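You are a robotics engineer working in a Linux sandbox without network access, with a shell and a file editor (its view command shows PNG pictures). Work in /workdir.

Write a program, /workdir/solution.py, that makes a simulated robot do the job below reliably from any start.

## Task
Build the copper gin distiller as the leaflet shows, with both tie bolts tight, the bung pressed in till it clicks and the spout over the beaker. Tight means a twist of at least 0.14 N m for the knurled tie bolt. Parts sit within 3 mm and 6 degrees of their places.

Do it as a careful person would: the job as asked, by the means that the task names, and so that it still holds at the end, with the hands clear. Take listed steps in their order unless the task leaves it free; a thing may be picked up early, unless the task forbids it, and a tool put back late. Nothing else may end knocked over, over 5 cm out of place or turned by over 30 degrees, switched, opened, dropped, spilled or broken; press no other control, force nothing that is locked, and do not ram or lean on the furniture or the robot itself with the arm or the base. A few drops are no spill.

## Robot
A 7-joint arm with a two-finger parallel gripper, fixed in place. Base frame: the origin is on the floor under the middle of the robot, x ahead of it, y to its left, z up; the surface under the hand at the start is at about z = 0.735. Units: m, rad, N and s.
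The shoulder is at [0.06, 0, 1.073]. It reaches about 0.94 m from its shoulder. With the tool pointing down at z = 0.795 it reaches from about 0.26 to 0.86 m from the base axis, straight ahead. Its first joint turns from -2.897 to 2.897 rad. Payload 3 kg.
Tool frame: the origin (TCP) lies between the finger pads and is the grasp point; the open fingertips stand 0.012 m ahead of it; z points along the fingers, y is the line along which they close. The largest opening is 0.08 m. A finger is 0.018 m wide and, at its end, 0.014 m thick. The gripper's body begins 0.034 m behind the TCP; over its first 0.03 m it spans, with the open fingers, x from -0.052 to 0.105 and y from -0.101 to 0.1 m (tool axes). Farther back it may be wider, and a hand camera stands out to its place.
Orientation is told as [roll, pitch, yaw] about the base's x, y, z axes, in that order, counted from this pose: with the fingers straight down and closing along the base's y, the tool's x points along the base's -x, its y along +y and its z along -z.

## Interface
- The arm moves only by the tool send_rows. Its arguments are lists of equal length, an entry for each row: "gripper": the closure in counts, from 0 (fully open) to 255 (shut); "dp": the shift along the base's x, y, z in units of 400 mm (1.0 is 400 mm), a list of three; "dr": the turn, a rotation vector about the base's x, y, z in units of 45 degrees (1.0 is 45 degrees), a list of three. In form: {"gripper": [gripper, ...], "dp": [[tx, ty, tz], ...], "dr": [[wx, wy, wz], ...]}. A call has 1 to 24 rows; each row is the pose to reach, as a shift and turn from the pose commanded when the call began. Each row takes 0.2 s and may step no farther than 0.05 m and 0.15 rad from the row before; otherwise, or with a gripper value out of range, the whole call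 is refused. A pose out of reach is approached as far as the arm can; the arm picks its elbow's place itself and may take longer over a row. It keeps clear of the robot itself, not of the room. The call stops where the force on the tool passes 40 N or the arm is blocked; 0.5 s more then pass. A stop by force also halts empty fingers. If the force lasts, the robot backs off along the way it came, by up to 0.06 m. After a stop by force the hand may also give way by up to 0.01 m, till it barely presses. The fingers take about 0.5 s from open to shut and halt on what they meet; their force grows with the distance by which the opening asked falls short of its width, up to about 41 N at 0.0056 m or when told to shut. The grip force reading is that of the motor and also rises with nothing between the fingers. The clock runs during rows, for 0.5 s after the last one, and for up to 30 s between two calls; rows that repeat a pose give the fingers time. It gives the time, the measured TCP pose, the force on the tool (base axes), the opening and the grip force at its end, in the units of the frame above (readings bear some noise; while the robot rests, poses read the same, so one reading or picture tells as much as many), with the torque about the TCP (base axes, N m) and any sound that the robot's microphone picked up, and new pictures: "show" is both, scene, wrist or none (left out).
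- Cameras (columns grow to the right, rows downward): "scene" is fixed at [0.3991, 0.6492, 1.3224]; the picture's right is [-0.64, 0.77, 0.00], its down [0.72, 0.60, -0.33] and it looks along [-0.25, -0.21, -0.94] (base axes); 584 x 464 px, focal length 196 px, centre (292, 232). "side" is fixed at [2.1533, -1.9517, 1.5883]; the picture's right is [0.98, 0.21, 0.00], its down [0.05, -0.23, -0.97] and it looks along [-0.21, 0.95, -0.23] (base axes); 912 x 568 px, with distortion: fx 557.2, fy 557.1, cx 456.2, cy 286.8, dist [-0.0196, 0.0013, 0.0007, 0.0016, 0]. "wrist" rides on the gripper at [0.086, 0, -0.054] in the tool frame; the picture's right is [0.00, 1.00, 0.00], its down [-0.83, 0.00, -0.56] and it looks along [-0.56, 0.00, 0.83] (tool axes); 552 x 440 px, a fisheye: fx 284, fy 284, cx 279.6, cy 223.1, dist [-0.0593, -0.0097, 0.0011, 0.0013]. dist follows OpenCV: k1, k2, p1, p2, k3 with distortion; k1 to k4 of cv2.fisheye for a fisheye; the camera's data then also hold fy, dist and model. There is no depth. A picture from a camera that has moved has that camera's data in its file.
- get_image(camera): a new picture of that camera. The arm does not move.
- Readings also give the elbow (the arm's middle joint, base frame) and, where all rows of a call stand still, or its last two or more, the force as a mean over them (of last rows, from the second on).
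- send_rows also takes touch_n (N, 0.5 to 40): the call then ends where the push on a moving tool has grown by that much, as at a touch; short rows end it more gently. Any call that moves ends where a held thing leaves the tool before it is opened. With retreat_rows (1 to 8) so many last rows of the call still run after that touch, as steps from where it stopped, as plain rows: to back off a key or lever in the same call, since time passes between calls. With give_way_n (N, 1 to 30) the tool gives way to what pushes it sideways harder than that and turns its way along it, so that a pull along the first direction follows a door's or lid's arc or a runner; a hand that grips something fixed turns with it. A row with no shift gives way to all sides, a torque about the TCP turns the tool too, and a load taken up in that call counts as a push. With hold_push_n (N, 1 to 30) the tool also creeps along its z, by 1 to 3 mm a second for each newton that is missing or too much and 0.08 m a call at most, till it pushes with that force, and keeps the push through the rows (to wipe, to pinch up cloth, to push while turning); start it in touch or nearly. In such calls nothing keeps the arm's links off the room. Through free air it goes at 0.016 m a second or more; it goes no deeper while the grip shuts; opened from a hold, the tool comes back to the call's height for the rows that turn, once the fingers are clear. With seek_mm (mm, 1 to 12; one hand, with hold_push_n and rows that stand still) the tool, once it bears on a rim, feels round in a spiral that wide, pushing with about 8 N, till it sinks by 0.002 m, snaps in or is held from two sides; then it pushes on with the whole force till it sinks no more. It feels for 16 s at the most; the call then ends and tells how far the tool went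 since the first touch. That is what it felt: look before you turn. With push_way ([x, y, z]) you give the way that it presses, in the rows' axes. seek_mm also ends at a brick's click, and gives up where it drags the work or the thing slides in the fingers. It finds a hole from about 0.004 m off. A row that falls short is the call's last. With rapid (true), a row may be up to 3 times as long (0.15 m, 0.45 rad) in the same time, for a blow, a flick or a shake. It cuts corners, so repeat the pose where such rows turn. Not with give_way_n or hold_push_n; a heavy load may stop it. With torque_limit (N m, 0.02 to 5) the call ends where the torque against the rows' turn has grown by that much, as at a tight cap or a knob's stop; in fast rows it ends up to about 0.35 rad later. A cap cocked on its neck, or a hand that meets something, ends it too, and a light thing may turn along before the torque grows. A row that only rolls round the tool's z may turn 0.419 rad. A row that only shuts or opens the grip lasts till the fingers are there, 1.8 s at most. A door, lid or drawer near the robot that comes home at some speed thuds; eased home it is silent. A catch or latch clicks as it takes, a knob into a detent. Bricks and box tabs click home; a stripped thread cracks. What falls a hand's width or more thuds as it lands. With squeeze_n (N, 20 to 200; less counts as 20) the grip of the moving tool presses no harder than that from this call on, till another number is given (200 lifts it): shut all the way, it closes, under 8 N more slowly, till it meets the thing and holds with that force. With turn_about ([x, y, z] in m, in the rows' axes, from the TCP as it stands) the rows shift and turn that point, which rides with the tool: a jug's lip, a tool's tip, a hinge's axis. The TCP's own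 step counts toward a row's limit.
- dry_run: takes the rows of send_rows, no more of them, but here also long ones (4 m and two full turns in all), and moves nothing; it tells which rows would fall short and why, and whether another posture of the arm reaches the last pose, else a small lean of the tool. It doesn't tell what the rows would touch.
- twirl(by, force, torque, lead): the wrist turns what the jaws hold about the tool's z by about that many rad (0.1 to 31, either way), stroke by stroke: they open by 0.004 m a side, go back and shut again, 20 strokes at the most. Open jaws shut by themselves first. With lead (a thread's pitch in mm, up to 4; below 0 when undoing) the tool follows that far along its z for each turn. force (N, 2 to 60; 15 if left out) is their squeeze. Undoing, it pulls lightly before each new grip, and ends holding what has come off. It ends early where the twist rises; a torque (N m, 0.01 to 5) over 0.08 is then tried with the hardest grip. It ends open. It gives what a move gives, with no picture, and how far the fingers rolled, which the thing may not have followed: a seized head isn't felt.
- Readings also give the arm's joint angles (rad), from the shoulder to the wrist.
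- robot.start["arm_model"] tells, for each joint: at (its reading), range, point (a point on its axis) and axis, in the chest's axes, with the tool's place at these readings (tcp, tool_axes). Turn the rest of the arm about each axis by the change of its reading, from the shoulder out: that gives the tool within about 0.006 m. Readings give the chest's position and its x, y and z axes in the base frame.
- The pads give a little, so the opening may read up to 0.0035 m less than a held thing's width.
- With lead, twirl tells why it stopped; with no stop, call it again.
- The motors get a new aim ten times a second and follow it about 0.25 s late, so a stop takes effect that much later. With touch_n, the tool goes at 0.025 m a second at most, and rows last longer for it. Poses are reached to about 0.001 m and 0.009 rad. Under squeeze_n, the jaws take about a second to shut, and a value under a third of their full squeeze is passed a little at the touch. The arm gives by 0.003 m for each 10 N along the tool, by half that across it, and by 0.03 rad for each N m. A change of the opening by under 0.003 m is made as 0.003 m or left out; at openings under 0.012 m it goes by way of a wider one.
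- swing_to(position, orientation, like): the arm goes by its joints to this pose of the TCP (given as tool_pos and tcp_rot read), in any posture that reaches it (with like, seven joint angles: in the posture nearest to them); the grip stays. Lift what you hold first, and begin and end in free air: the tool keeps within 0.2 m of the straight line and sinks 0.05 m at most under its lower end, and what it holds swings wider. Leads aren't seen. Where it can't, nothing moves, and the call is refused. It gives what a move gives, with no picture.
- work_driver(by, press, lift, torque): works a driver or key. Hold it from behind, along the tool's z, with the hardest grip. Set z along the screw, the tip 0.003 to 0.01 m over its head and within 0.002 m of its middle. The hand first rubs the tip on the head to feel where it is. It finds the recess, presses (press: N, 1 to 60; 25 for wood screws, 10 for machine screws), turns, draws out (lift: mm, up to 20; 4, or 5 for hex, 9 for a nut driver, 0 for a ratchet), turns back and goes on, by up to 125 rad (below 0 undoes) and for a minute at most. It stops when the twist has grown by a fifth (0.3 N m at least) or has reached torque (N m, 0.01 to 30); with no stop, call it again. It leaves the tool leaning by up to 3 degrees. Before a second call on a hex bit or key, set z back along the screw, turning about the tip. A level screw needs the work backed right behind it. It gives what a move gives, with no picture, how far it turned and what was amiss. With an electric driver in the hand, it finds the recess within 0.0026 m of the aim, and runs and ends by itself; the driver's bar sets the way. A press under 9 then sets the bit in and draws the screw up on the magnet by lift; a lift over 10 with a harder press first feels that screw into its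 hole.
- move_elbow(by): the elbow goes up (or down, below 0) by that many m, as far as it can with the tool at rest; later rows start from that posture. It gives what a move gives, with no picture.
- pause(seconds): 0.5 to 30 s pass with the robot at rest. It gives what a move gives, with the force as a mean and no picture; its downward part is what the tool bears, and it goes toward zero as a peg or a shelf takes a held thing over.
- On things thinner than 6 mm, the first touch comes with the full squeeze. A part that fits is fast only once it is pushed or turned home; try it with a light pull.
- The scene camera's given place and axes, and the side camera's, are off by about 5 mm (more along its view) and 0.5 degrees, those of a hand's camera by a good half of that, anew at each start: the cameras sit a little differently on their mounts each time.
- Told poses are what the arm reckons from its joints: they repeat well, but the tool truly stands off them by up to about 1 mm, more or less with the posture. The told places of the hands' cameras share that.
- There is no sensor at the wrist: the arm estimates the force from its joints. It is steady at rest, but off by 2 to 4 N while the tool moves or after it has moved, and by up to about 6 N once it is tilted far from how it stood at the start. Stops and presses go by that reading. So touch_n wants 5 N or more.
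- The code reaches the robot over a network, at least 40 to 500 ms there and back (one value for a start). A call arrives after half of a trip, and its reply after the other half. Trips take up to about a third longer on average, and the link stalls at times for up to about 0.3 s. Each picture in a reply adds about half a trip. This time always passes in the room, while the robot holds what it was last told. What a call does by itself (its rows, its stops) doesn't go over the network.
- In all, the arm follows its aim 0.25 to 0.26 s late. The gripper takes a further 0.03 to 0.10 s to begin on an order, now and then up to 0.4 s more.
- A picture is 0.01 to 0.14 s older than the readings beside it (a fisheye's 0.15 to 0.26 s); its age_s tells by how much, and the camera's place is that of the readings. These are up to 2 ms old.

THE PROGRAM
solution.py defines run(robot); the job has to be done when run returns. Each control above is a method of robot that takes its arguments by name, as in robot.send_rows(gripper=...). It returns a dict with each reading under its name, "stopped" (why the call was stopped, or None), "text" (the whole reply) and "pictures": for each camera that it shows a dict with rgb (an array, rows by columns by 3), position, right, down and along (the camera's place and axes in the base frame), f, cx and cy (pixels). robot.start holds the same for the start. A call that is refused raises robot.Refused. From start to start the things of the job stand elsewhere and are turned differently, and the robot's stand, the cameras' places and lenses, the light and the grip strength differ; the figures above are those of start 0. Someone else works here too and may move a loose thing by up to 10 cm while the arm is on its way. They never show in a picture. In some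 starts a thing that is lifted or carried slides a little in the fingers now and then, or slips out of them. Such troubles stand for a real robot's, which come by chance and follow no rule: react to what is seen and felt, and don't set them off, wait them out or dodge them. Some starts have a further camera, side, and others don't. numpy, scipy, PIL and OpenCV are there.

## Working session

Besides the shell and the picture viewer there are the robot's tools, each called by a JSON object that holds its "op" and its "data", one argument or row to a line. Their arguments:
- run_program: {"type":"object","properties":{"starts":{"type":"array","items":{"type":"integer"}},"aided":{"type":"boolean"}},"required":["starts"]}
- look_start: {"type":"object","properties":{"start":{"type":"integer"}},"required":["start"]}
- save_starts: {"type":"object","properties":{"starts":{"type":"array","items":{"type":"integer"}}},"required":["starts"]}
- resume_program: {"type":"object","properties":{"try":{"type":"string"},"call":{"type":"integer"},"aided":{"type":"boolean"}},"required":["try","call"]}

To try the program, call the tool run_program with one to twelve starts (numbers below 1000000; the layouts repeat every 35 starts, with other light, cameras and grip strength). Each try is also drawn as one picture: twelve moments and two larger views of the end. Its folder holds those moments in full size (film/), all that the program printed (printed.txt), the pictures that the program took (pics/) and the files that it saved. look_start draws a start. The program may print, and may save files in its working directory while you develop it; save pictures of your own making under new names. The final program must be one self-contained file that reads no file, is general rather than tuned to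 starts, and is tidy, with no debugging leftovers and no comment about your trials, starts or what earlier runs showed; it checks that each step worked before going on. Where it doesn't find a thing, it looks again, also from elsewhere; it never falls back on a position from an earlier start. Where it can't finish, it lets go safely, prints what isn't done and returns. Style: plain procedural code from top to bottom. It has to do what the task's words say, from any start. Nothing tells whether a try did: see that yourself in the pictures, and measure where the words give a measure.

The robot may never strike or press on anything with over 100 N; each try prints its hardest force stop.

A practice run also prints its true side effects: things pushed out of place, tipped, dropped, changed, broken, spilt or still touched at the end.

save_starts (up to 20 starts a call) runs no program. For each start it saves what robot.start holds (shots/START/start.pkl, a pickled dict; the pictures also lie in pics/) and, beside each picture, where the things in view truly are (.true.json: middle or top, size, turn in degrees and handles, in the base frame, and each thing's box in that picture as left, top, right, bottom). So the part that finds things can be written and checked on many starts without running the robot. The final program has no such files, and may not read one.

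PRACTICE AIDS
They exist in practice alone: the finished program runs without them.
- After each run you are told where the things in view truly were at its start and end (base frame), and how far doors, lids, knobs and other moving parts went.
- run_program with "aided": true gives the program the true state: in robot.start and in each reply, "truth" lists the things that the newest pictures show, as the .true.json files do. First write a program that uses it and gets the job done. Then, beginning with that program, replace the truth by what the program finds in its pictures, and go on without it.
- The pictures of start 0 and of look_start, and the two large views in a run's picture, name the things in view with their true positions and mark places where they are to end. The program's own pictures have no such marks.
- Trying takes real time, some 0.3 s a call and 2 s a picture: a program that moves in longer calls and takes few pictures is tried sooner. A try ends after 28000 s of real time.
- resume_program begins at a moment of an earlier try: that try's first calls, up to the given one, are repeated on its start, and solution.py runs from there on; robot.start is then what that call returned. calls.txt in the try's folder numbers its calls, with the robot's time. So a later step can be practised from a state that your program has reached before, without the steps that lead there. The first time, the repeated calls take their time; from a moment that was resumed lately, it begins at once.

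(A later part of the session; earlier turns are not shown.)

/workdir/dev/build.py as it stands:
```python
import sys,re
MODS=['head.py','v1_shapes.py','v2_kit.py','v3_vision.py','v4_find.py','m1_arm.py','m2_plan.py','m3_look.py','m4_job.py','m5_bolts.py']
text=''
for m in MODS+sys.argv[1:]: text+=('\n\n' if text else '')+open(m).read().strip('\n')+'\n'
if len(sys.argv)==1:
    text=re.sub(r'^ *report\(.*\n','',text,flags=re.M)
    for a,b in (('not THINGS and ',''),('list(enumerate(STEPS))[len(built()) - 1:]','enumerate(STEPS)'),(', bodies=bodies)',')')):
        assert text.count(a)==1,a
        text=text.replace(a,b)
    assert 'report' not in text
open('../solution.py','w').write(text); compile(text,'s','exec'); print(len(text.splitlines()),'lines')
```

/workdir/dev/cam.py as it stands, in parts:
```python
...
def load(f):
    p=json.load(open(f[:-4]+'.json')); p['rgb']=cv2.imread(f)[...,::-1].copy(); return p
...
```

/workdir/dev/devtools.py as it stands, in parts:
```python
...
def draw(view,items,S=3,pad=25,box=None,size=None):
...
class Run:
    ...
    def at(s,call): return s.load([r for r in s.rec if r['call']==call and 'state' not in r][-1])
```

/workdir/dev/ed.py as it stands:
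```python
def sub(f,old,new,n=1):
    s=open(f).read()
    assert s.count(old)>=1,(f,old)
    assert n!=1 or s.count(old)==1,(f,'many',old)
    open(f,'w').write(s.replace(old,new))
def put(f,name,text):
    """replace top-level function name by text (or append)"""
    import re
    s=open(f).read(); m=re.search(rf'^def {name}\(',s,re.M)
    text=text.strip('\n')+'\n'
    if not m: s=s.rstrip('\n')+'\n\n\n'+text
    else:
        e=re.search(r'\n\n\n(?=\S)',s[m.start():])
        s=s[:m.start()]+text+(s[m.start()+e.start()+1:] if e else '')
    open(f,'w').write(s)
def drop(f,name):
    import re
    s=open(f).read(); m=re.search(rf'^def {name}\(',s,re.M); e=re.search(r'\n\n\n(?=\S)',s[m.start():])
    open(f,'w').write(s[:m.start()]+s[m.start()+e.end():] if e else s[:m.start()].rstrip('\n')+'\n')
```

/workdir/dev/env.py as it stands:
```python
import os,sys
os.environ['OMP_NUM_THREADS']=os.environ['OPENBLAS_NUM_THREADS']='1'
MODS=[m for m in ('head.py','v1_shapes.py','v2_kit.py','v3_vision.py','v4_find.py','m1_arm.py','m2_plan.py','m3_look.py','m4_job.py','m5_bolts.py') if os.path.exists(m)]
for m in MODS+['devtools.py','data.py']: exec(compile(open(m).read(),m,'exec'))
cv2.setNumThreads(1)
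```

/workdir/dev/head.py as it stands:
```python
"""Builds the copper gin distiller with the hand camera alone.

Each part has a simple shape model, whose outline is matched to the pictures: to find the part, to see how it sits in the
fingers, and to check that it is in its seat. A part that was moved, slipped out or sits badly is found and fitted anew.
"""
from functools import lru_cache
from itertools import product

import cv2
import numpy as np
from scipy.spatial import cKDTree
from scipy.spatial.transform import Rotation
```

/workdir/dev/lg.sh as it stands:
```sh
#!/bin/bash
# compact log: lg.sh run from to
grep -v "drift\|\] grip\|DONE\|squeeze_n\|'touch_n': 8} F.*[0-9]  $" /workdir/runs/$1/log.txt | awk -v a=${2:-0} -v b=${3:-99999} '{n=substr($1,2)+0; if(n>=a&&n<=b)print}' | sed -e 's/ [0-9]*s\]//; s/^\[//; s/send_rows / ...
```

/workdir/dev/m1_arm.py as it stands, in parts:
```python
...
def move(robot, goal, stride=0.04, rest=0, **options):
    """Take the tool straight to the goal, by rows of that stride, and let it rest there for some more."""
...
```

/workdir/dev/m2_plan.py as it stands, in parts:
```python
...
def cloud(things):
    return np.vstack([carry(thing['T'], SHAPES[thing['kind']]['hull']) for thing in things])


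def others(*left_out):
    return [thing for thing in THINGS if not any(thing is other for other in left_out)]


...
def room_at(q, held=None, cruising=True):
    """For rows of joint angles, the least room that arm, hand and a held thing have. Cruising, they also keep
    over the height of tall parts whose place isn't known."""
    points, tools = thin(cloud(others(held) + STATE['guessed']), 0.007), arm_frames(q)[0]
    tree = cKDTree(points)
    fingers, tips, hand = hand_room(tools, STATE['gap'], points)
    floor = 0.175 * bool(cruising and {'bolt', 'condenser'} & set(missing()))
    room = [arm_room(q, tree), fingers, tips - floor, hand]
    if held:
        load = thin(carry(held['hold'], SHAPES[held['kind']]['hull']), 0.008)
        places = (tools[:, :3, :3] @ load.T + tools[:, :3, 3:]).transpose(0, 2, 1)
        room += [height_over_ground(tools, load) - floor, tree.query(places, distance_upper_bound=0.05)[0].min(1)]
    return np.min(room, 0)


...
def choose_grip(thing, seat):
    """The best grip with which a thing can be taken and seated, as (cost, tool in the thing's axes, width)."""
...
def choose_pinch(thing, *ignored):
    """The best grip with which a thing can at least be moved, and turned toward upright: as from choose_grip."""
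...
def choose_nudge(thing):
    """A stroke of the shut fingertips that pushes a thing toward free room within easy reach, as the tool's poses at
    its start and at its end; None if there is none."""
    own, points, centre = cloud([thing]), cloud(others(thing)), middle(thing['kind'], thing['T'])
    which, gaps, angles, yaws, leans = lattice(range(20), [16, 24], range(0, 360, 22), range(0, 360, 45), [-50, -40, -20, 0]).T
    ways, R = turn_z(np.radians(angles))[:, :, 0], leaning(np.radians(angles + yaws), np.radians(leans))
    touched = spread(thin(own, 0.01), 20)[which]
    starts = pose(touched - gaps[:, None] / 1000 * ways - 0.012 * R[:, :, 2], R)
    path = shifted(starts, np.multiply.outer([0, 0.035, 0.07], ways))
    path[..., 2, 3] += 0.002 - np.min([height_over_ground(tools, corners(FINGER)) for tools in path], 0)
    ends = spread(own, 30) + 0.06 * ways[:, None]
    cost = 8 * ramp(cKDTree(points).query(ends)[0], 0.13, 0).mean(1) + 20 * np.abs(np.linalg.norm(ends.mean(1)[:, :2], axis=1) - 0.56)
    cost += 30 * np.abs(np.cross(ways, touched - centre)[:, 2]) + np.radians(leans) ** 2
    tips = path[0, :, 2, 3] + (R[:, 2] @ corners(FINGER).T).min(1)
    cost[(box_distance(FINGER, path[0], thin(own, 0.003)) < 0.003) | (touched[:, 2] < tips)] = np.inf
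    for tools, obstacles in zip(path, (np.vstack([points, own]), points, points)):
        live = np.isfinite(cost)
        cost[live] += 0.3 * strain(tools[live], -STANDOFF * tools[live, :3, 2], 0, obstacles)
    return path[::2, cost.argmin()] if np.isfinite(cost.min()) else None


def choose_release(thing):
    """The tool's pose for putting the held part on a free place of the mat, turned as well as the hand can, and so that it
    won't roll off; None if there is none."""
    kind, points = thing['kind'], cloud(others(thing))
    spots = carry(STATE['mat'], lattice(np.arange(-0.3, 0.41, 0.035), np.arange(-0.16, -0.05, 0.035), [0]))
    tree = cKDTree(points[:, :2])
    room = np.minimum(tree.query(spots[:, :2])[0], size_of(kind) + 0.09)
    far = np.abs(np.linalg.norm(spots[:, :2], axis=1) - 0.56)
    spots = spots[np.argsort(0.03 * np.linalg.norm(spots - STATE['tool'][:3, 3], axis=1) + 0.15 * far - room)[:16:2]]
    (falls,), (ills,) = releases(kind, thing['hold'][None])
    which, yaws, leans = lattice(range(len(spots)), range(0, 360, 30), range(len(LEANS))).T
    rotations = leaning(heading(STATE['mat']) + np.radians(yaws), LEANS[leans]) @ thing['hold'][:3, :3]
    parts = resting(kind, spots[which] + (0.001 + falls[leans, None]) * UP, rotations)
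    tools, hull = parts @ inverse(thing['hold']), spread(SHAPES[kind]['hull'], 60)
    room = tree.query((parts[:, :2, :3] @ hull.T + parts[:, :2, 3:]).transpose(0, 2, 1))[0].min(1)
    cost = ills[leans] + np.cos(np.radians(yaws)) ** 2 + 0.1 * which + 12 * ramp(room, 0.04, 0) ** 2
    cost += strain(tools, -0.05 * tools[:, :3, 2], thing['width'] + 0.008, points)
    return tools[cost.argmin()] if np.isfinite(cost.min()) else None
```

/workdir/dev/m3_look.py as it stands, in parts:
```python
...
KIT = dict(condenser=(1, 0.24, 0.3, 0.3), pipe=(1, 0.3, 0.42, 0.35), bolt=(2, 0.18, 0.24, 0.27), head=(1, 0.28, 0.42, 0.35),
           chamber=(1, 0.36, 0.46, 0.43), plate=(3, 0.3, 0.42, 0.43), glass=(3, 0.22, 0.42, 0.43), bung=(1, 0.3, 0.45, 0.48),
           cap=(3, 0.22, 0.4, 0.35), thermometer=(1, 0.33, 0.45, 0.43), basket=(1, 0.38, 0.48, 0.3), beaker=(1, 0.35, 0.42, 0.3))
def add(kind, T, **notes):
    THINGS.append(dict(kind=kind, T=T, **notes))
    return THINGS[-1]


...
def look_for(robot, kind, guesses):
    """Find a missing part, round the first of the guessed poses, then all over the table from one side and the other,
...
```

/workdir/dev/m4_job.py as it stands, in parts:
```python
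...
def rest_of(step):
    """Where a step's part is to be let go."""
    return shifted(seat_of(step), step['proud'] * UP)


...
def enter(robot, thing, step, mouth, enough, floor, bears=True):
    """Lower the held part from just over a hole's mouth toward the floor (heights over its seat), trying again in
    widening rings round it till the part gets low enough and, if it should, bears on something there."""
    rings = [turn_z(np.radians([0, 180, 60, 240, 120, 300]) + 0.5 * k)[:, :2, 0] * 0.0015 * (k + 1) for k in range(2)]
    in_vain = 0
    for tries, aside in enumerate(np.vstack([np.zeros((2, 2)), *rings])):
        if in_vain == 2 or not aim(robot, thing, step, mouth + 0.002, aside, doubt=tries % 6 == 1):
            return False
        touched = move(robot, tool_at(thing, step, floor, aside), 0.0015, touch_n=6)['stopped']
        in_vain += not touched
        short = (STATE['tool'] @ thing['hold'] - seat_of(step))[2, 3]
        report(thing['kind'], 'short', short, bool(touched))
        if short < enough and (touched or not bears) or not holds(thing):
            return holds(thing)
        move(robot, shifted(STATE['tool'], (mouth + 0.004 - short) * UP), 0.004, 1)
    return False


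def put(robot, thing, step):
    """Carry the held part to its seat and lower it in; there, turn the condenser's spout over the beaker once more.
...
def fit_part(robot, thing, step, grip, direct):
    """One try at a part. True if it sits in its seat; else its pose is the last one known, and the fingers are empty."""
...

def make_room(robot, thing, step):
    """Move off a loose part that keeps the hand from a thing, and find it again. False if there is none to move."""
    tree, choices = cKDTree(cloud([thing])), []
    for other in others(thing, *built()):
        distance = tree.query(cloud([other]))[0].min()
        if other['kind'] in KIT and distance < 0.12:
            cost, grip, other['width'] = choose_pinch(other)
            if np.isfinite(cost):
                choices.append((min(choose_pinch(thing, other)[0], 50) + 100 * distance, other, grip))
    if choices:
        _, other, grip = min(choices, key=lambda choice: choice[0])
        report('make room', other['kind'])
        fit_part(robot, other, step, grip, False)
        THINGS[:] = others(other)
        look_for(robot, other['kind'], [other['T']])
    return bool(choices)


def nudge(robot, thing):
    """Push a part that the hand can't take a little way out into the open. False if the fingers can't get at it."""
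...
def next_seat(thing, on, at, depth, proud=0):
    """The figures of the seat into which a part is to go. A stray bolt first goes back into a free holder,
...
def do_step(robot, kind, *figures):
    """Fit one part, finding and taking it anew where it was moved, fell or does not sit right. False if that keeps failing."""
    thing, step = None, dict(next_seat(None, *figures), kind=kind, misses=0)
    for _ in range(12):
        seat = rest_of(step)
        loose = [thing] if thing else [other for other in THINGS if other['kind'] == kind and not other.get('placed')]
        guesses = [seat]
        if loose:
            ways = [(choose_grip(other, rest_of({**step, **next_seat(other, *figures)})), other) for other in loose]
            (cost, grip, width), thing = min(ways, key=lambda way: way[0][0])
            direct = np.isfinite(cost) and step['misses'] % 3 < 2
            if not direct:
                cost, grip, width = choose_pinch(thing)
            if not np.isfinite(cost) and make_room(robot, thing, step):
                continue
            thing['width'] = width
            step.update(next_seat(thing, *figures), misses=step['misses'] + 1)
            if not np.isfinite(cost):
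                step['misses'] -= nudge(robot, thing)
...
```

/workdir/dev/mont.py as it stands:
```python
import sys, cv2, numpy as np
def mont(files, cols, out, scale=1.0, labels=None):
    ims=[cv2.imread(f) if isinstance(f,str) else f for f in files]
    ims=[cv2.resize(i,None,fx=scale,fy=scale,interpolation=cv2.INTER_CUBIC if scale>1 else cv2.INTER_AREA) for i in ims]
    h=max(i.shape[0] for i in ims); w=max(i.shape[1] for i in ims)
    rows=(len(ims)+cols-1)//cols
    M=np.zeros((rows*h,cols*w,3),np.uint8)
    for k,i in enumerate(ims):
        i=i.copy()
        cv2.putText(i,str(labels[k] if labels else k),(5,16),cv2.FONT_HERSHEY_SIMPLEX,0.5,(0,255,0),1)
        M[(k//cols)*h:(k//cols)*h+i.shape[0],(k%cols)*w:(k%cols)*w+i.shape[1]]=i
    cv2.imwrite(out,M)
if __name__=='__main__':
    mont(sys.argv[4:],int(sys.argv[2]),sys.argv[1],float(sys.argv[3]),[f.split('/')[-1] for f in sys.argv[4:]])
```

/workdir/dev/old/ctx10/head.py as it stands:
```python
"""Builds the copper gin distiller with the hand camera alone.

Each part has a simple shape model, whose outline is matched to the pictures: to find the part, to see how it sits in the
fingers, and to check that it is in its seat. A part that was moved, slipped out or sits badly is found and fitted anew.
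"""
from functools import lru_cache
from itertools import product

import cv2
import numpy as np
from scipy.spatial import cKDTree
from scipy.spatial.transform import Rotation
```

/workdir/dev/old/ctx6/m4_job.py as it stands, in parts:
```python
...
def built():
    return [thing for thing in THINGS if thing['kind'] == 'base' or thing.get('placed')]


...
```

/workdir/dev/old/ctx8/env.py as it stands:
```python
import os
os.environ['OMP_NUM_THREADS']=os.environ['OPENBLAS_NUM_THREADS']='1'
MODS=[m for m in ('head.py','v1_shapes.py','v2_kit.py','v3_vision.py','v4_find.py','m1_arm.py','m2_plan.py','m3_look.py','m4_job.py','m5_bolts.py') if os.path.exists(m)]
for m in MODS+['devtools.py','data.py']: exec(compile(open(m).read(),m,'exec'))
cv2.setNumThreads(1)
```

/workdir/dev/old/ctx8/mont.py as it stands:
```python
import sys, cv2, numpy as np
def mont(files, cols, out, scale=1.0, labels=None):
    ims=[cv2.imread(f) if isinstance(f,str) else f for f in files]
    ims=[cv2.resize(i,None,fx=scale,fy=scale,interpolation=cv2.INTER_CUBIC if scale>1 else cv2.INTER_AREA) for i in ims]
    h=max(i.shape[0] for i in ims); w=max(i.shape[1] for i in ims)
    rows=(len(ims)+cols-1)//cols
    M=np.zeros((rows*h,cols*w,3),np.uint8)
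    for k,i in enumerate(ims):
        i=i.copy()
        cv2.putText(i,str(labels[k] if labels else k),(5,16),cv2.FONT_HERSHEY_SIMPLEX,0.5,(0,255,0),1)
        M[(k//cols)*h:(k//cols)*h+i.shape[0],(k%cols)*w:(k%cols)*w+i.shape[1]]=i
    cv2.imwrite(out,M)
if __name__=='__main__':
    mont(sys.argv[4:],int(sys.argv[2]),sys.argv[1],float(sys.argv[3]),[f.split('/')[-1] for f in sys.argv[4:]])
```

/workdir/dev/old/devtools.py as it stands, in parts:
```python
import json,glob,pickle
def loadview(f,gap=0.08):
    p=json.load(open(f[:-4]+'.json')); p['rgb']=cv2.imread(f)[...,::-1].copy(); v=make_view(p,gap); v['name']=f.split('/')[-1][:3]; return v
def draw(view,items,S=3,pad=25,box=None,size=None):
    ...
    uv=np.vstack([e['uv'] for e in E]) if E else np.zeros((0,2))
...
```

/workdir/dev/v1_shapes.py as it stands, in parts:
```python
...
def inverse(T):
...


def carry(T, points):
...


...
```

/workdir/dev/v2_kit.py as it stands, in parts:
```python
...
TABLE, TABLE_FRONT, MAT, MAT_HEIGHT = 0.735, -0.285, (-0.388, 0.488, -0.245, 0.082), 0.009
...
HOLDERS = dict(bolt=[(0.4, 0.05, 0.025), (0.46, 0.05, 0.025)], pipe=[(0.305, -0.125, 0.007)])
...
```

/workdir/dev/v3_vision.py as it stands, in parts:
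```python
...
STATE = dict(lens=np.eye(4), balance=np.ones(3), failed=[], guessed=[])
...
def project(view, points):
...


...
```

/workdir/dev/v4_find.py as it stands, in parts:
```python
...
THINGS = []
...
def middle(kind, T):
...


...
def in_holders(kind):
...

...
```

```bash
cd /workdir/dev; cat devtools.py | head -40; ./lg.sh 029_start13 161 200 130; ls ../runs/029_start13/pics | sed -n '60,100p' | grep png | tr '\n' ' '
```

```text
import json,glob,pickle,time
from mont import mont
np.set_printoptions(suppress=True,linewidth=170)
def loadview(f,gap=0.08):
    p=json.load(open(f[:-4]+'.json')); p['rgb']=cv2.imread(f)[...,::-1].copy(); v=make_view(p,gap); v['name']=f.split('/')[-1][:3]; v['raw']=p['rgb']; return v
def draw(view,items,S=3,pad=25,box=None,size=None):
    E=[]
    for k,T in items:
        X=carry(T,outline(SHAPES[k],carry(inverse(T),camera(view)[:3,3]))[:,:3]); E.append(project(view,X[in_sight(view,X)]))
    uv=np.vstack(E) if E else np.zeros((0,2))
    if box is None:
        if len(uv)==0: return np.zeros((50,50,3),np.uint8)
        box=np.r_[np.maximum(uv.min(0)-pad,0),uv.max(0)+pad].astype(int)
    box=np.array(box)
    im=view['raw'][box[1]:box[3],box[0]:box[2],::-1]
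    if size: S=size/max(im.shape[:2])
    im=cv2.resize(im,None,fx=S,fy=S,interpolation=cv2.INTER_CUBIC).copy()
    for p in uv:
        q=(p-box[:2]+0.5)*S-0.5; cv2.circle(im,(int(q[0]*16),int(q[1]*16)),14 if S>1.5 else 6,(0,255,0),-1,cv2.LINE_AA,4)
    return im
class Run:
    def __init__(s,name):
        s.dir=f'../runs/{name}'; d=pickle.load(open(s.dir+'/rec.pkl','rb')); s.rec=d['rec']; s.truth=d['truth']
        s.files=sorted(glob.glob(s.dir+'/pics/*_wrist.png'),key=lambda f:int(f.split('/')[-1].split('_')[0]))[1:]
        s.calls=[int(l.split()[0]) for l in open(s.dir+'/calls.txt') if 'get_image' in l]
        s.calls=s.calls[len(s.calls)-len(s.files):]
    def view(s,call,gap=0.08): 
        v=loadview(s.files[s.calls.index(call)],gap); v['call']=call; return v
    def load(s,r):
        if 'arm' in r: STATE.update(r['state']); ARM.update(r['arm'])
        else: STATE.update(lens=r['lens'],balance=r['balance'],mat=r['mat'],tool=r['tool'],gap=r['gap'])
        THINGS[:]=[dict(t) for t in r['things']]
        if 'state' not in r: return s.view(r['call'],r['gap'])
    def at(s,call): return s.load([r for r in s.rec if r['call']==call and 'state' not in r][-1])
161 inspect bolt 0.5346 [140.0,-16.7,28.7] tilt 99.2 0.5291 [138.8,-17.9,24.4] tilt 97.0 0.5014 [138.4,-18.2,26.2] tilt 97.3 0.496
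161 pick_out True 33s
161 GRIP bolt 6.7 lean 75 w22 3.4s
168 confirm bolt True 0.41 d [0.0,-0.4,-0.8] [140.5,-16.8,27.1] tilt 98.7
170 {'touch_n': 8} F [1.1,-1.1,-0.2] gap 0.0328 
171 confirm bolt True 0.41 d [0.1,-0.1,0.5] [140.5,-16.6,27.9] tilt 98.9
180 hold bolt 0.68 d [0.1,0.3,-0.1] rot [-0.0,0.0,0.0]
180 still d [0.0,0.8,0.2] sheath [460.5,50.1,-0.2] tilt 0.0
181 {'touch_n': 8} F [0.2,2.4,-0.1] gap 0.0214 
182 hold bolt 0.66 d [-0.4,0.0,0.1] rot [-0.0,0.0,0.0]
182 still d [0.0,0.6,-0.0] sheath [460.9,50.5,-0.1] tilt 0.0
183 {'touch_n': 8} F [-0.5,1.7,-0.4] gap 0.0214 
184 {'touch_n': 6} F [0.3,1.8,1.2] gap 0.0214 stopped in row 5
184 bolt short 0.0488 True
186 hold bolt 0.66 d [-0.1,0.1,-0.2] rot [0.0,0.0,0.0]
186 still d [0.0,0.3,-0.2] sheath [461.2,50.4,0.0] tilt 0.0
187 {'touch_n': 8} F [0.3,2.2,-0.4] gap 0.0214 
188 {'touch_n': 6} F [-0.3,2.3,0.3] gap 0.0214 stopped in row 6
188 bolt short 0.0487 True
190 hold bolt 0.66 d [-0.1,0.0,0.0] rot [0.0,0.0,0.0]
190 still d [0.1,0.2,-0.1] sheath [461.4,50.4,0.2] tilt 0.0
191 {'touch_n': 8} F [-0.4,2.6,-1.3] gap 0.0214 
192 {'touch_n': 6} F [-0.6,2.3,-0.2] gap 0.0214 stopped in row 6
192 bolt short 0.0485 True
194 hold bolt 0.65 d [-0.2,0.0,0.1] rot [-0.0,-0.0,-0.0]
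194 still d [0.2,0.2,-0.0] sheath [461.3,50.4,0.2] tilt 0.0
195 {'touch_n': 8} F [-0.1,2.3,-0.6] gap 0.0214 
196 {'touch_n': 6} F [-0.1,2.8,1.3] gap 0.0214 stopped in row 6
196 bolt short 0.0482 True
198 hold bolt 0.65 d [0.7,0.0,-0.2] rot [-0.0,0.0,0.0]
198 still d [-0.4,0.2,-0.0] sheath [461.7,50.7,0.2] tilt 0.0
199 {'touch_n': 8} F [-0.7,1.8,-0.3] gap 0.0214 
200 {'touch_n': 6} F [-0.1,1.5,0.5] gap 0.0214 stopped in row 6
200 bolt short 0.0489 True
125_wrist.png 130_wrist.png 134_wrist.png 140_wrist.png 148_wrist.png 152_wrist.png 166_wrist.png 170_wrist.png 178_wrist.png 183_wrist.png 186_wrist.png 192_wrist.png 200_wrist.png 203_wrist.png 213_wrist.png 215_wrist.png 219_wrist.png 223_wrist.png 228_wrist.png 232_wrist.png 236_wrist.png 
```

```bash
cd /workdir/dev; cat > tmp.py <<'EOF'
exec(open('env.py').read())
def report(*a): pass
for s in (13,5,30,8):
    r=Run(f'029_start{s}'); print(len(r.files),[f.split('/')[-1][:3] for f in r.files][:70:3], sum('get_image' in l for l in open(r.dir+'/calls.txt')))
EOF
python tmp.py; ls ../runs/029_start13/pics | head -20 | tr '\n' ' '; sed -n 178,186p ../runs/029_start13/calls.txt | cut -c1-100; ls ../runs/029_start13/
```

```text
115 ['003', '015', '030', '044', '055', '068', '082', '098', '114', '130', '148', '170', '186', '203', '219', '232', '244', '257', '270', '294', '310', '324', '346', '360'] 115
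101 ['003', '018', '033', '049', '060', '074', '085', '102', '119', '136', '153', '168', '187', '212', '230', '247', '262', '274', '287', '299', '320', '334', '350', '360'] 101
98 ['003', '016', '031', '046', '056', '071', '082', '098', '122', '143', '160', '179', '202', '216', '233', '256', '273', '288', '303', '321', '338', '355', '380', '395'] 98
97 ['003', '015', '030', '044', '054', '067', '084', '110', '128', '144', '168', '183', '200', '216', '236', '250', '272', '288', '306', '325', '340', '356', '372', '386'] 97
000_scene.json 000_scene.png 000_side.json 000_side.png 000_wrist.json 000_wrist.png 003_wrist.json 003_wrist.png 006_wrist.json 006_wrist.png 008_wrist.json 008_wrist.png 015_wrist.json 015_wrist.png 019_wrist.json 019_wrist.png 025_wrist.json 025_wrist.png 030_wrist.json 030_wrist.png 178 417.5 s swing_to
179 418.9 s send_rows
180 419.1 s get_image
181 421.7 s send_rows
182 421.8 s get_image
183 423.5 s send_rows
184 425.2 s send_rows
185 426.4 s send_rows
186 426.6 s get_image
calls.txt
film
film.png
log.txt
pics
printed.txt
rec.pkl
solution.py
```

```bash
cd /workdir/dev; cat > tmp.py <<'EOF'
exec(open('env.py').read())
def report(*a): pass
ims=[]
for s,calls in ((13,(180,194,294)),(5,(218,236,261,307)),(30,(160,259)),(8,(176,)),(19,(156,250))):
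    r=Run(f'029_start{s}')
    for c in calls:
        c=min([x['call'] for x in r.rec if x['tag']=='still'],key=lambda k:abs(k-c))
        v=r.at(c); t=[t for t in THINGS if t['kind']=='bolt' and 'hold' in t][-1]
        im=draw(v,[('bolt',t['T'])],size=330,pad=45); cv2.putText(im,f'{s}:{c}',(3,15),0,.5,(0,0,255),1); ims.append(im)
mont(ims,6,'m1.png')
EOF
python tmp.py
```

```text
(no output)
```

View /workdir/dev/m1.png

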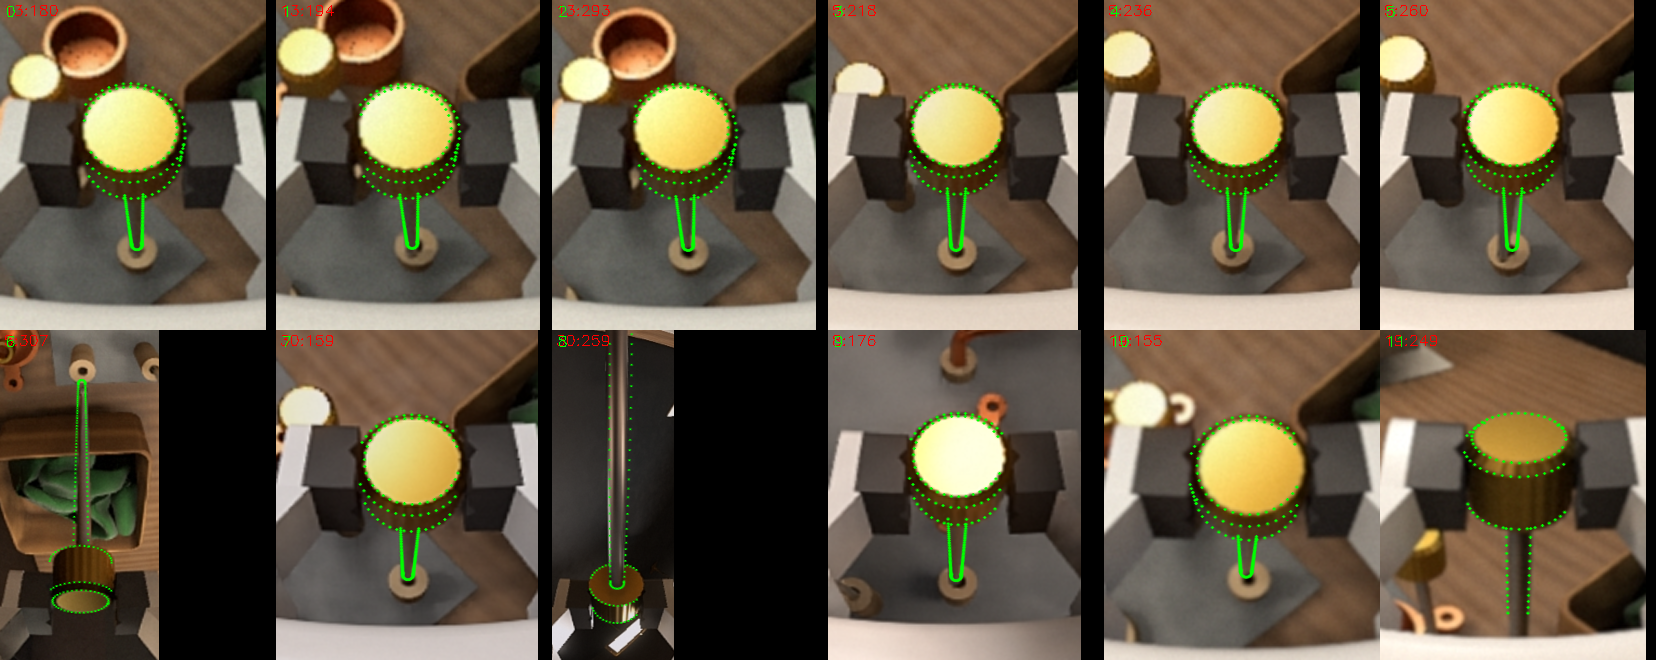

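```bash
cd /workdir/dev; cat > tmp.py <<'EOF'
exec(open('env.py').read())
def report(*a): pass
ims=[]
for s,calls in ((13,(180,182,194,214,230,294)),(5,(218,220,236,261)),(30,(160,)),(8,(176,183)),(19,(156,))):
    r=Run(f'029_start{s}')
    for c in calls:
        c=min([x['call'] for x in r.rec if x['tag']=='still'],key=lambda k:abs(k-c))
        v=r.at(c); t=[t for t in THINGS if t['kind']=='bolt' and 'hold' in t][-1]
        uv=project(v,t['T'][None,:3,3])[0]; b=(uv-22).astype(int)
        im=cv2.resize(v['raw'][b[1]:b[1]+44,b[0]:b[0]+44,::-1],None,fx=5,fy=5,interpolation=cv2.INTER_CUBIC).copy()
        im=np.clip(im*1.5,0,255).astype(np.uint8)
        H=min(in_holders('bolt'),key=lambda H:np.linalg.norm((H-t['T'])[:2,3]))
        for p,col in ((uv,(0,255,0)),(project(v,carry(H,[[0,0,.05]]))[0],(0,0,255))): cv2.circle(im,tuple(((p-b+.5)*5).astype(int).tolist()),2,col,-1)
        cv2.putText(im,f'   {s}:{c}',(3,15),0,.5,(0,0,255),1); ims.append(im)
mont(ims,7,'m1.png')
EOF
python tmp.py
```

```text
(no output)
```

View /workdir/dev/m1.png

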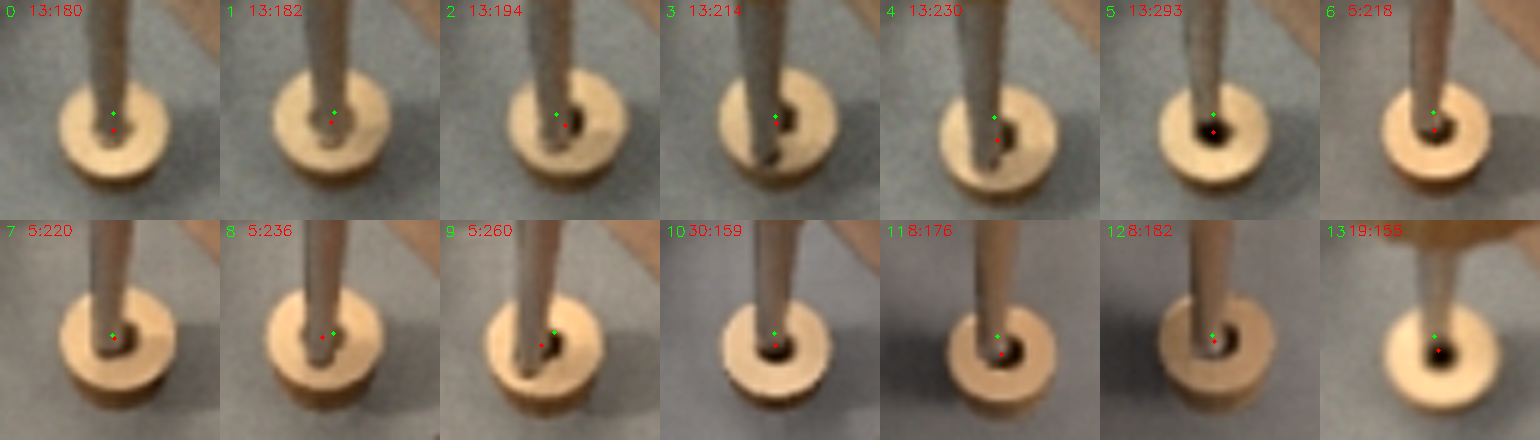

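```bash
cd /workdir/dev; cat > tmp.py <<'EOF'
exec(open('env.py').read())
ims=[]
for s,a,b in ((5,368,425),(13,345,380),(8,311,313)):
    r=Run(f'029_start{s}'); cs=[c for c in r.calls if a<=c<=b]
    for c in (cs[:3]+cs[6:8] if s==5 else cs[:2] if s==13 else cs):
        im=cv2.imread(r.files[r.calls.index(c)])[:330,60:500].copy(); cv2.putText(im,f'   {s}:{c}',(3,15),0,.5,(0,0,255),1); ims.append(im)
mont(ims,4,'m1.png')
EOF
python tmp.py; grep -h "confirm bolt True" ../runs/027_start2[45679]/log.txt | awk 'NR%4==1' | cut -c1-100
```

```text
[417 801s] confirm bolt True 0.65 d [-0.0, 0.0, 0.2] [460.7, 48.6, -0.3] tilt 1.4
[468 960s] confirm bolt True 0.55 d [0.1, -0.0, -0.3] [460.4, 50.0, -0.8] tilt 1.4
[516 1042s] confirm bolt True 0.62 d [0.1, -0.1, -0.3] [460.6, 49.7, -1.1] tilt 1.3
[436 973s] confirm bolt True 0.5 d [0.1, -0.1, -0.3] [460.5, 50.4, -0.8] tilt 1.2
[546 1198s] confirm bolt True 0.59 d [-0.1, 0.0, -0.0] [460.6, 49.4, -0.3] tilt 1.2
```

View /workdir/dev/m1.png

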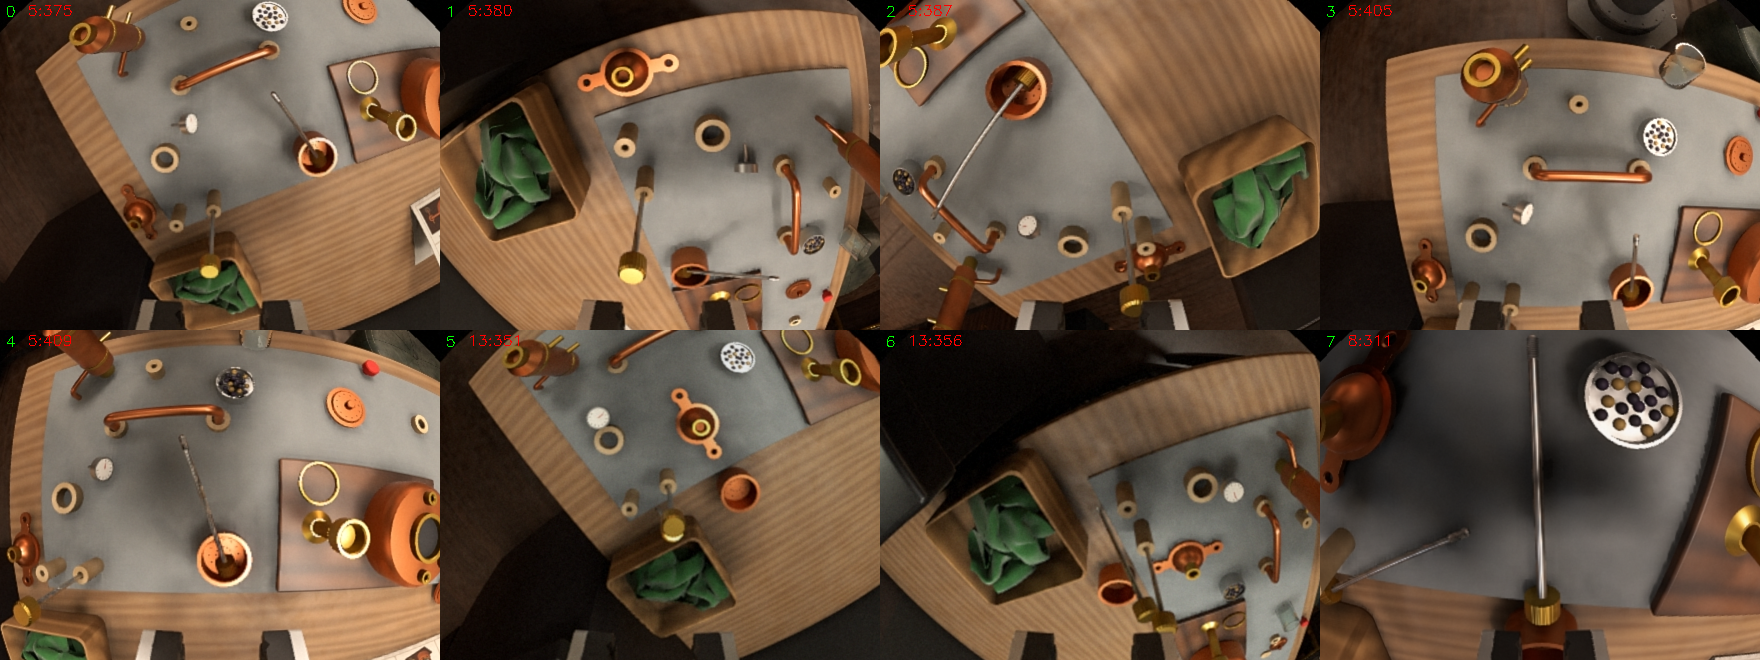

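```bash
cd /workdir/dev; for s in 24 25 26 27 29; do grep -ih "grip bolt" ../runs/027_start$s/log.txt | cut -d']' -f2 | tr '\n' ';'; echo; done;  for s in 30 5 8 13 19 22; do grep -ih "grip bolt" ../runs/029_start$s/log.txt | head -2| cut -d']' -f2 | tr '\n' ';'; grep -h -m1 "confirm bolt" ../runs/029_start$s/log.txt | cut -d']' -f3; done; sed -n 1,233p v3_vision.py | grep -n "def rate" -A32; grep -n "def fit" -A48 v3_vision.py
```

```text
 grip bolt 0.0 lean 0 w22 2.0s; grip bolt 0.0 lean 0 w22 1.9s; grip bolt 0.0 lean 0 w22 2.0s;
 grip bolt 0.0 lean 0 w22 2.1s; grip bolt 0.0 lean 0 w22 1.8s; grip bolt 0.0 lean 0 w22 2.4s;
 grip bolt 0.0 lean 0 w22 1.9s; grip bolt 0.0 lean 0 w22 1.8s; grip bolt 0.0 lean 0 w22 1.9s;
 grip bolt 0.0 lean 0 w22 1.9s; grip bolt 0.0 lean 0 w22 1.7s; grip bolt 0.0 lean 0 w22 2.0s;
 grip bolt 0.0 lean 0 w22 1.9s; grip bolt 0.0 lean 0 w22 1.8s; grip bolt 0.0 lean 0 w22 2.0s;
 grip bolt 0.0 lean 0 w22 2.0s; grip bolt 0.0 lean 0 w22 1.9s; [460.3, 49.5, -0.8
 grip bolt 0.0 lean 0 w22 1.5s; grip bolt 0.0 lean 0 w22 1.4s; [460.4, 49.5, -1.1
 grip bolt 0.0 lean 0 w22 1.3s; grip bolt 0.0 lean 0 w22 1.2s; [400.5, 49.6, -0.6
 grip bolt 0.0 lean 0 w22 1.4s; grip bolt 0.0 lean 0 w22 1.3s; [460.3, 49.5, -1.2
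 grip bolt 0.0 lean 0 w22 1.3s; grip bolt 0.0 lean 0 w22 1.7s; [460.3, 49.6, -0.2
 grip bolt 0.0 lean 0 w22 2.0s; grip bolt 0.0 lean 0 w22 1.8s; [460.4, 49.5, -0.7
150:def rate(kind, poses, views, slack=0.002, points=48, tint=0.85, screens=()):
151-    """How well each pose of a part matches the views, 0 to 1, by its edges (within the slack) and its colours."""
152-    shape = SHAPES[kind]
153-    sums = np.zeros((5, len(poses)))
154-    for view in views:
155-        local = (inverse(camera(view)) @ poses)[:, :3].astype(np.float32)
156-        centre = local[:, :, :3] @ shape['middle'] + local[:, :, 3]
157-        distance = np.linalg.norm(centre, axis=1)
158-        some = np.flatnonzero((centre[:, 2] > 0.55 * distance) & (distance < 0.5 + 3 * np.ptp(shape['hull'][:, 0])))
159-        if not len(some):
160-            continue
161-        blur = float(np.clip(1.5 ** np.round(np.log(slack * view['f'] / distance[some].min()) / np.log(1.5)), 0.45, 8))
162-        for part in np.array_split(some, len(some) * points // 60000 + 1):
163-            R, far = local[part, :, :3], distance[part]
164-            way = np.rint(-6 * (centre[part, None] @ R)[:, 0] / far[:, None]).astype(int) + 6
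165-            keys, which = np.unique(np.ravel_multi_index((*way.T, np.rint(np.log(far / 0.05) / 0.405).astype(int)),
166-                                                         (13, 13, 13, 16), mode='clip'), return_inverse=True)
167-            rows = np.array([sketch(kind, key)[:24 + points] for key in keys.tolist()])[which]
168-            c = rows[..., :3] @ R.transpose(0, 2, 1) + local[part, None, :, 3]
169-            index, need = pixel_index(view, c)
170-            seen = (view['mask'].ravel()[index] >= need) * (0.3 / far[:, None]) ** 1.5
171-            if screens:
172-                seen *= ~screened(view, carry(camera(view), c.reshape(-1, 3)), screens).reshape(seen.shape)
173-            free = view['known'].ravel()[index] > c[..., 2]
174-            seen *= 0.4 + 0.6 * free
175-            colour = view['colours'].reshape(-1, ANY + 1)[index[:, :24], rows[:, :24, 6].astype(int)] * free[:, :24] / 255
176-            c, along = c[:, 24:], rows[:, 24:, 3:6] @ R.transpose(0, 2, 1)
177-            shrink = along[..., 2] / (far[:, None].astype(np.float32) + c[..., 2])
178-            tx, ty = along[..., 0] - shrink * c[..., 0], along[..., 1] - shrink * c[..., 1]
179-            field = edge_field(view, blur)[index[:, 24:]] * free[:, 24:, None]
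180-            edge = (field[..., 0] * (ty * ty - tx * tx) - 2 * field[..., 1] * tx * ty) / (tx * tx + ty * ty + 1e-9)
181-            weight = seen[:, 24:] * rows[:, 24:, 6]
182-            sums[:4, part] += [(weight * edge).mean(1), weight.mean(1), (seen[:, :24] * colour).mean(1), seen[:, :24].mean(1)]
214:def fit(kind, T, views, freedom=(0.005, 0.005, 0.003, 0.2, 0.2, 0.2), reaches=(4, 3, 3, 2, 2, 2), screens=(), lens=False):
215-    """The pose near T whose outline lies best on the views' edges. Freedom is how far it may shift and turn
216-    (six sizes, or a matrix with such moves as its columns). With lens, the camera's seat on the hand is fitted too."""
217-    moves = np.diag(freedom) if np.ndim(freedom) == 1 else np.asarray(freedom)
218-    seat = np.array([0.004] * 3 + [0.006] * 3) * lens
219-    total = np.zeros(moves.shape[1] + 6)
220-    for reach in reaches:
221-        H, g, centre = np.eye(len(total)), -total, carry(T, SHAPES[kind]['middle'])
222-        for view in views:
223-            points, miss, rates, weight = edge_misses(kind, T, view, reach, screens)
224-            eye = camera(view)
225-            J = np.hstack([np.hstack([rates, np.cross(points - centre, rates)]) @ moves,
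226-                           -seat * np.hstack([rates @ eye[:3, :3], np.cross(points - eye[:3, 3], rates) @ eye[:3, :3]])])
227-            H, g = H + 0.4 * (J.T * weight) @ J, g + 0.4 * (J.T * weight) @ miss
228-        step = np.linalg.solve(H, g)
229-        total, change = total + step, moves @ step[:-6]
230-        T = pose(centre + change[:3], turn(change[3:])) @ shifted(T, -centre)
231-        STATE['lens'] = STATE['lens'] @ pose(seat[:3] * step[-6:-3], turn(seat[3:] * step[-3:]))
232-    return T
233-
```

```bash
cd /workdir/dev; python - <<'EOF'
from ed import *
put('m4_job.py','make_room','''def make_room(robot, thing, step):
    """Move off a loose part that keeps the hand from a thing, and find it again. False if there is none to move."""
    tree, choices = cKDTree(cloud([thing])), []
    near = [other for other in others(thing, *built())
            if other['kind'] in KIT.keys() - HOLDERS.keys() and tree.query(cloud([other]))[0].min() < 0.12]
    if not np.isfinite(choose_pinch(thing, *near)[0]):
        return False
    for other in near:
        cost, grip, other['width'] = choose_pinch(other)
        if np.isfinite(cost):
            choices.append((min(choose_pinch(thing, other)[0], 50) + 100 * tree.query(cloud([other]))[0].min(), other, grip))
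    if choices:
        _, other, grip = min(choices, key=lambda choice: choice[0])
        report('make room', other['kind'])
        fit_part(robot, other, step, grip, False)
        THINGS[:] = others(other)
        look_for(robot, other['kind'], [other['T']])
    return bool(choices)
''')
sub('m4_job.py',"""            (cost, grip, width), thing = min(ways, key=lambda way: way[0][0])
""","""            (cost, grip, width), thing = min(ways, key=lambda way: way[0][0] + np.linalg.norm((way[1]['T'] - seat)[:2, 3]))
""")
sub('m4_job.py',"""    for tries, aside in enumerate(np.vstack([np.zeros((2, 2)), *rings])):
""","""    for tries, aside in enumerate(np.vstack([np.zeros((2, 2)), *rings[:1 if step['on'][0]['kind'] == 'sheath' else 2]])):
""")
sub('m2_plan.py',"""    far = np.abs(np.linalg.norm(spots[:, :2], axis=1) - 0.56)
    spots = spots[np.argsort(0.03 * np.linalg.norm(spots - STATE['tool'][:3, 3], axis=1) + 0.15 * far - room)[:16:2]]
""","""    far, away = np.abs(np.linalg.norm(spots[:, :2], axis=1) - 0.56), np.linalg.norm((spots - middle(kind, thing['T']))[:, :2], axis=1)
    spots = spots[np.argsort(0.03 * away + 0.1 * (away < 0.08) + 0.15 * far - room)[:16:2]]
""")
sub('m2_plan.py','''"""The tool's pose for putting the held part on a free place of the mat, turned as well as the hand can, and so that it
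    won't roll off; None if there is none."""''','''"""The tool's pose for putting the held part on another, free place of the mat, turned as well as the hand can, and so
    that it won't roll off; None if there is none."""''')
EOF
cat > tmp.py <<'EOF'
exec(open('env.py').read())
def report(*a): pass
for s,c in ((8,258),(19,329),(22,104),(30,352),(22,341)):
    r=Run(f'029_start{s}'); x=[x for x in r.rec if x['tag']=='matches' and x['call']==c][-1]; r.load(x); STATE['guessed']=[]; I=inverse(STATE['mat'])
    t=add('bolt',x['found'][0][1],views=[])
    for real in (0,1):
        if real: THINGS[:]=[o for o in THINGS if o['kind'] not in KIT or o['kind'] in ('bolt','pipe','condenser')]
        st=dict(next_seat(t,'base',(0,46,77),152,8.5),kind='bolt'); n=choose_nudge(t)
        print(s,real,(carry(I@t['T'],[[0,0,0],[0,0,.16]])*1000).round().tolist(),round(choose_grip(t,rest_of(st))[0],1),round(choose_pinch(t)[0],1),None if n is None else ((I@n)[:,:3,3]*1000).round().tolist())
EOF
python tmp.py
```

```text
8 0 [[298.0, 31.0, 1.0], [440.0, 105.0, 1.0]] inf inf [[358.0, 88.0, 17.0], [353.0, 18.0, 17.0]]
8 1 [[298.0, 31.0, 1.0], [440.0, 105.0, 1.0]] inf inf [[358.0, 88.0, 17.0], [353.0, 18.0, 17.0]]
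19 0 [[316.0, -39.0, 0.0], [380.0, 108.0, 4.0]] inf inf [[297.0, -23.0, 14.0], [358.0, -57.0, 14.0]]
19 1 [[316.0, -39.0, 0.0], [380.0, 108.0, 4.0]] inf 18.0 [[354.0, 2.0, 17.0], [284.0, 6.0, 17.0]]
22 0 [[344.0, 248.0, -8.0], [328.0, 89.0, 10.0]] inf inf None
22 1 [[344.0, 248.0, -8.0], [328.0, 89.0, 10.0]] inf 11.9 [[348.0, 138.0, 17.0], [296.0, 91.0, 17.0]]
30 0 [[536.0, -66.0, -8.0], [514.0, 92.0, 3.0]] inf inf [[512.0, -10.0, 8.0], [574.0, -44.0, 8.0]]
30 1 [[536.0, -66.0, -8.0], [514.0, 92.0, 3.0]] inf inf [[516.0, -25.0, 8.0], [577.0, -59.0, 8.0]]
22 0 [[317.0, -93.0, 0.0], [477.0, -103.0, 11.0]] inf 10.7 [[294.0, -86.0, 17.0], [363.0, -93.0, 17.0]]
22 1 [[317.0, -93.0, 0.0], [477.0, -103.0, 11.0]] inf 10.7 [[372.0, -74.0, 17.0], [417.0, -128.0, 17.0]]
```

```bash
cd /workdir/dev; python - <<'EOF'
from ed import *
sub('m2_plan.py',"""    cost += 30 * np.abs(np.cross(ways, touched - centre)[:, 2]) + np.radians(leans) ** 2
""","""    ends = carry(inverse(STATE['mat']), ends)[..., :2]
    cost += 100 * np.linalg.norm(ends - np.clip(ends, MAT[::2], MAT[1::2]), axis=2).mean(1)
    cost += 30 * np.abs(np.cross(ways, touched - centre)[:, 2]) + np.radians(leans) ** 2
""")
sub('m2_plan.py',"pushes a thing toward free room within easy reach, as the tool's poses at\n    its start","pushes a thing toward free room on the mat, within easy reach, as the tool's\n    poses at its start")
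EOF
python tmp.py | cut -c1-140; python build.py; mkdir -p old/ctx11; cp head.py v[1-4]_*.py m[1-5]_*.py old/ctx11/; (timeout 570 python sim.py 027_start27 27 0 1 > a.txt 2>&1 & timeout 570 python sim.py 027_start24 24 0.15 3 > b.txt 2>&1; wait); cat a.txt b.txt
```

```text
8 0 [[298.0, 31.0, 1.0], [440.0, 105.0, 1.0]] inf inf [[358.0, 88.0, 17.0], [353.0, 18.0, 17.0]]
8 1 [[298.0, 31.0, 1.0], [440.0, 105.0, 1.0]] inf inf [[358.0, 88.0, 17.0], [353.0, 18.0, 17.0]]
19 0 [[316.0, -39.0, 0.0], [380.0, 108.0, 4.0]] inf inf [[297.0, -23.0, 14.0], [358.0, -57.0, 14.0]]
19 1 [[316.0, -39.0, 0.0], [380.0, 108.0, 4.0]] inf 18.0 [[353.0, 13.0, 17.0], [287.0, -10.0, 17.0]]
22 0 [[344.0, 248.0, -8.0], [328.0, 89.0, 10.0]] inf inf None
22 1 [[344.0, 248.0, -8.0], [328.0, 89.0, 10.0]] inf 11.9 [[348.0, 138.0, 17.0], [296.0, 91.0, 17.0]]
30 0 [[536.0, -66.0, -8.0], [514.0, 92.0, 3.0]] inf inf [[551.0, -36.0, 8.0], [519.0, -98.0, 8.0]]
30 1 [[536.0, -66.0, -8.0], [514.0, 92.0, 3.0]] inf inf [[551.0, -36.0, 8.0], [519.0, -98.0, 8.0]]
22 0 [[317.0, -93.0, 0.0], [477.0, -103.0, 11.0]] inf 10.7 [[506.0, -121.0, 14.0], [442.0, -93.0, 14.0]]
22 1 [[317.0, -93.0, 0.0], [477.0, -103.0, 11.0]] inf 10.7 [[372.0, -74.0, 17.0], [417.0, -128.0, 17.0]]
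1783 lines
Still running in the background as job /tmp/bash_jobs.1000/dad85989d4b4 (pid 8813).
```

```bash
cd /workdir/dev; cat a.txt; echo --; cat b.txt; awk 'length>140' ../solution.py | wc -l; grep -n "report\|_say" ../solution.py | head
```

```text
The still is built.
ended 141 s 175 MB
--
1
```

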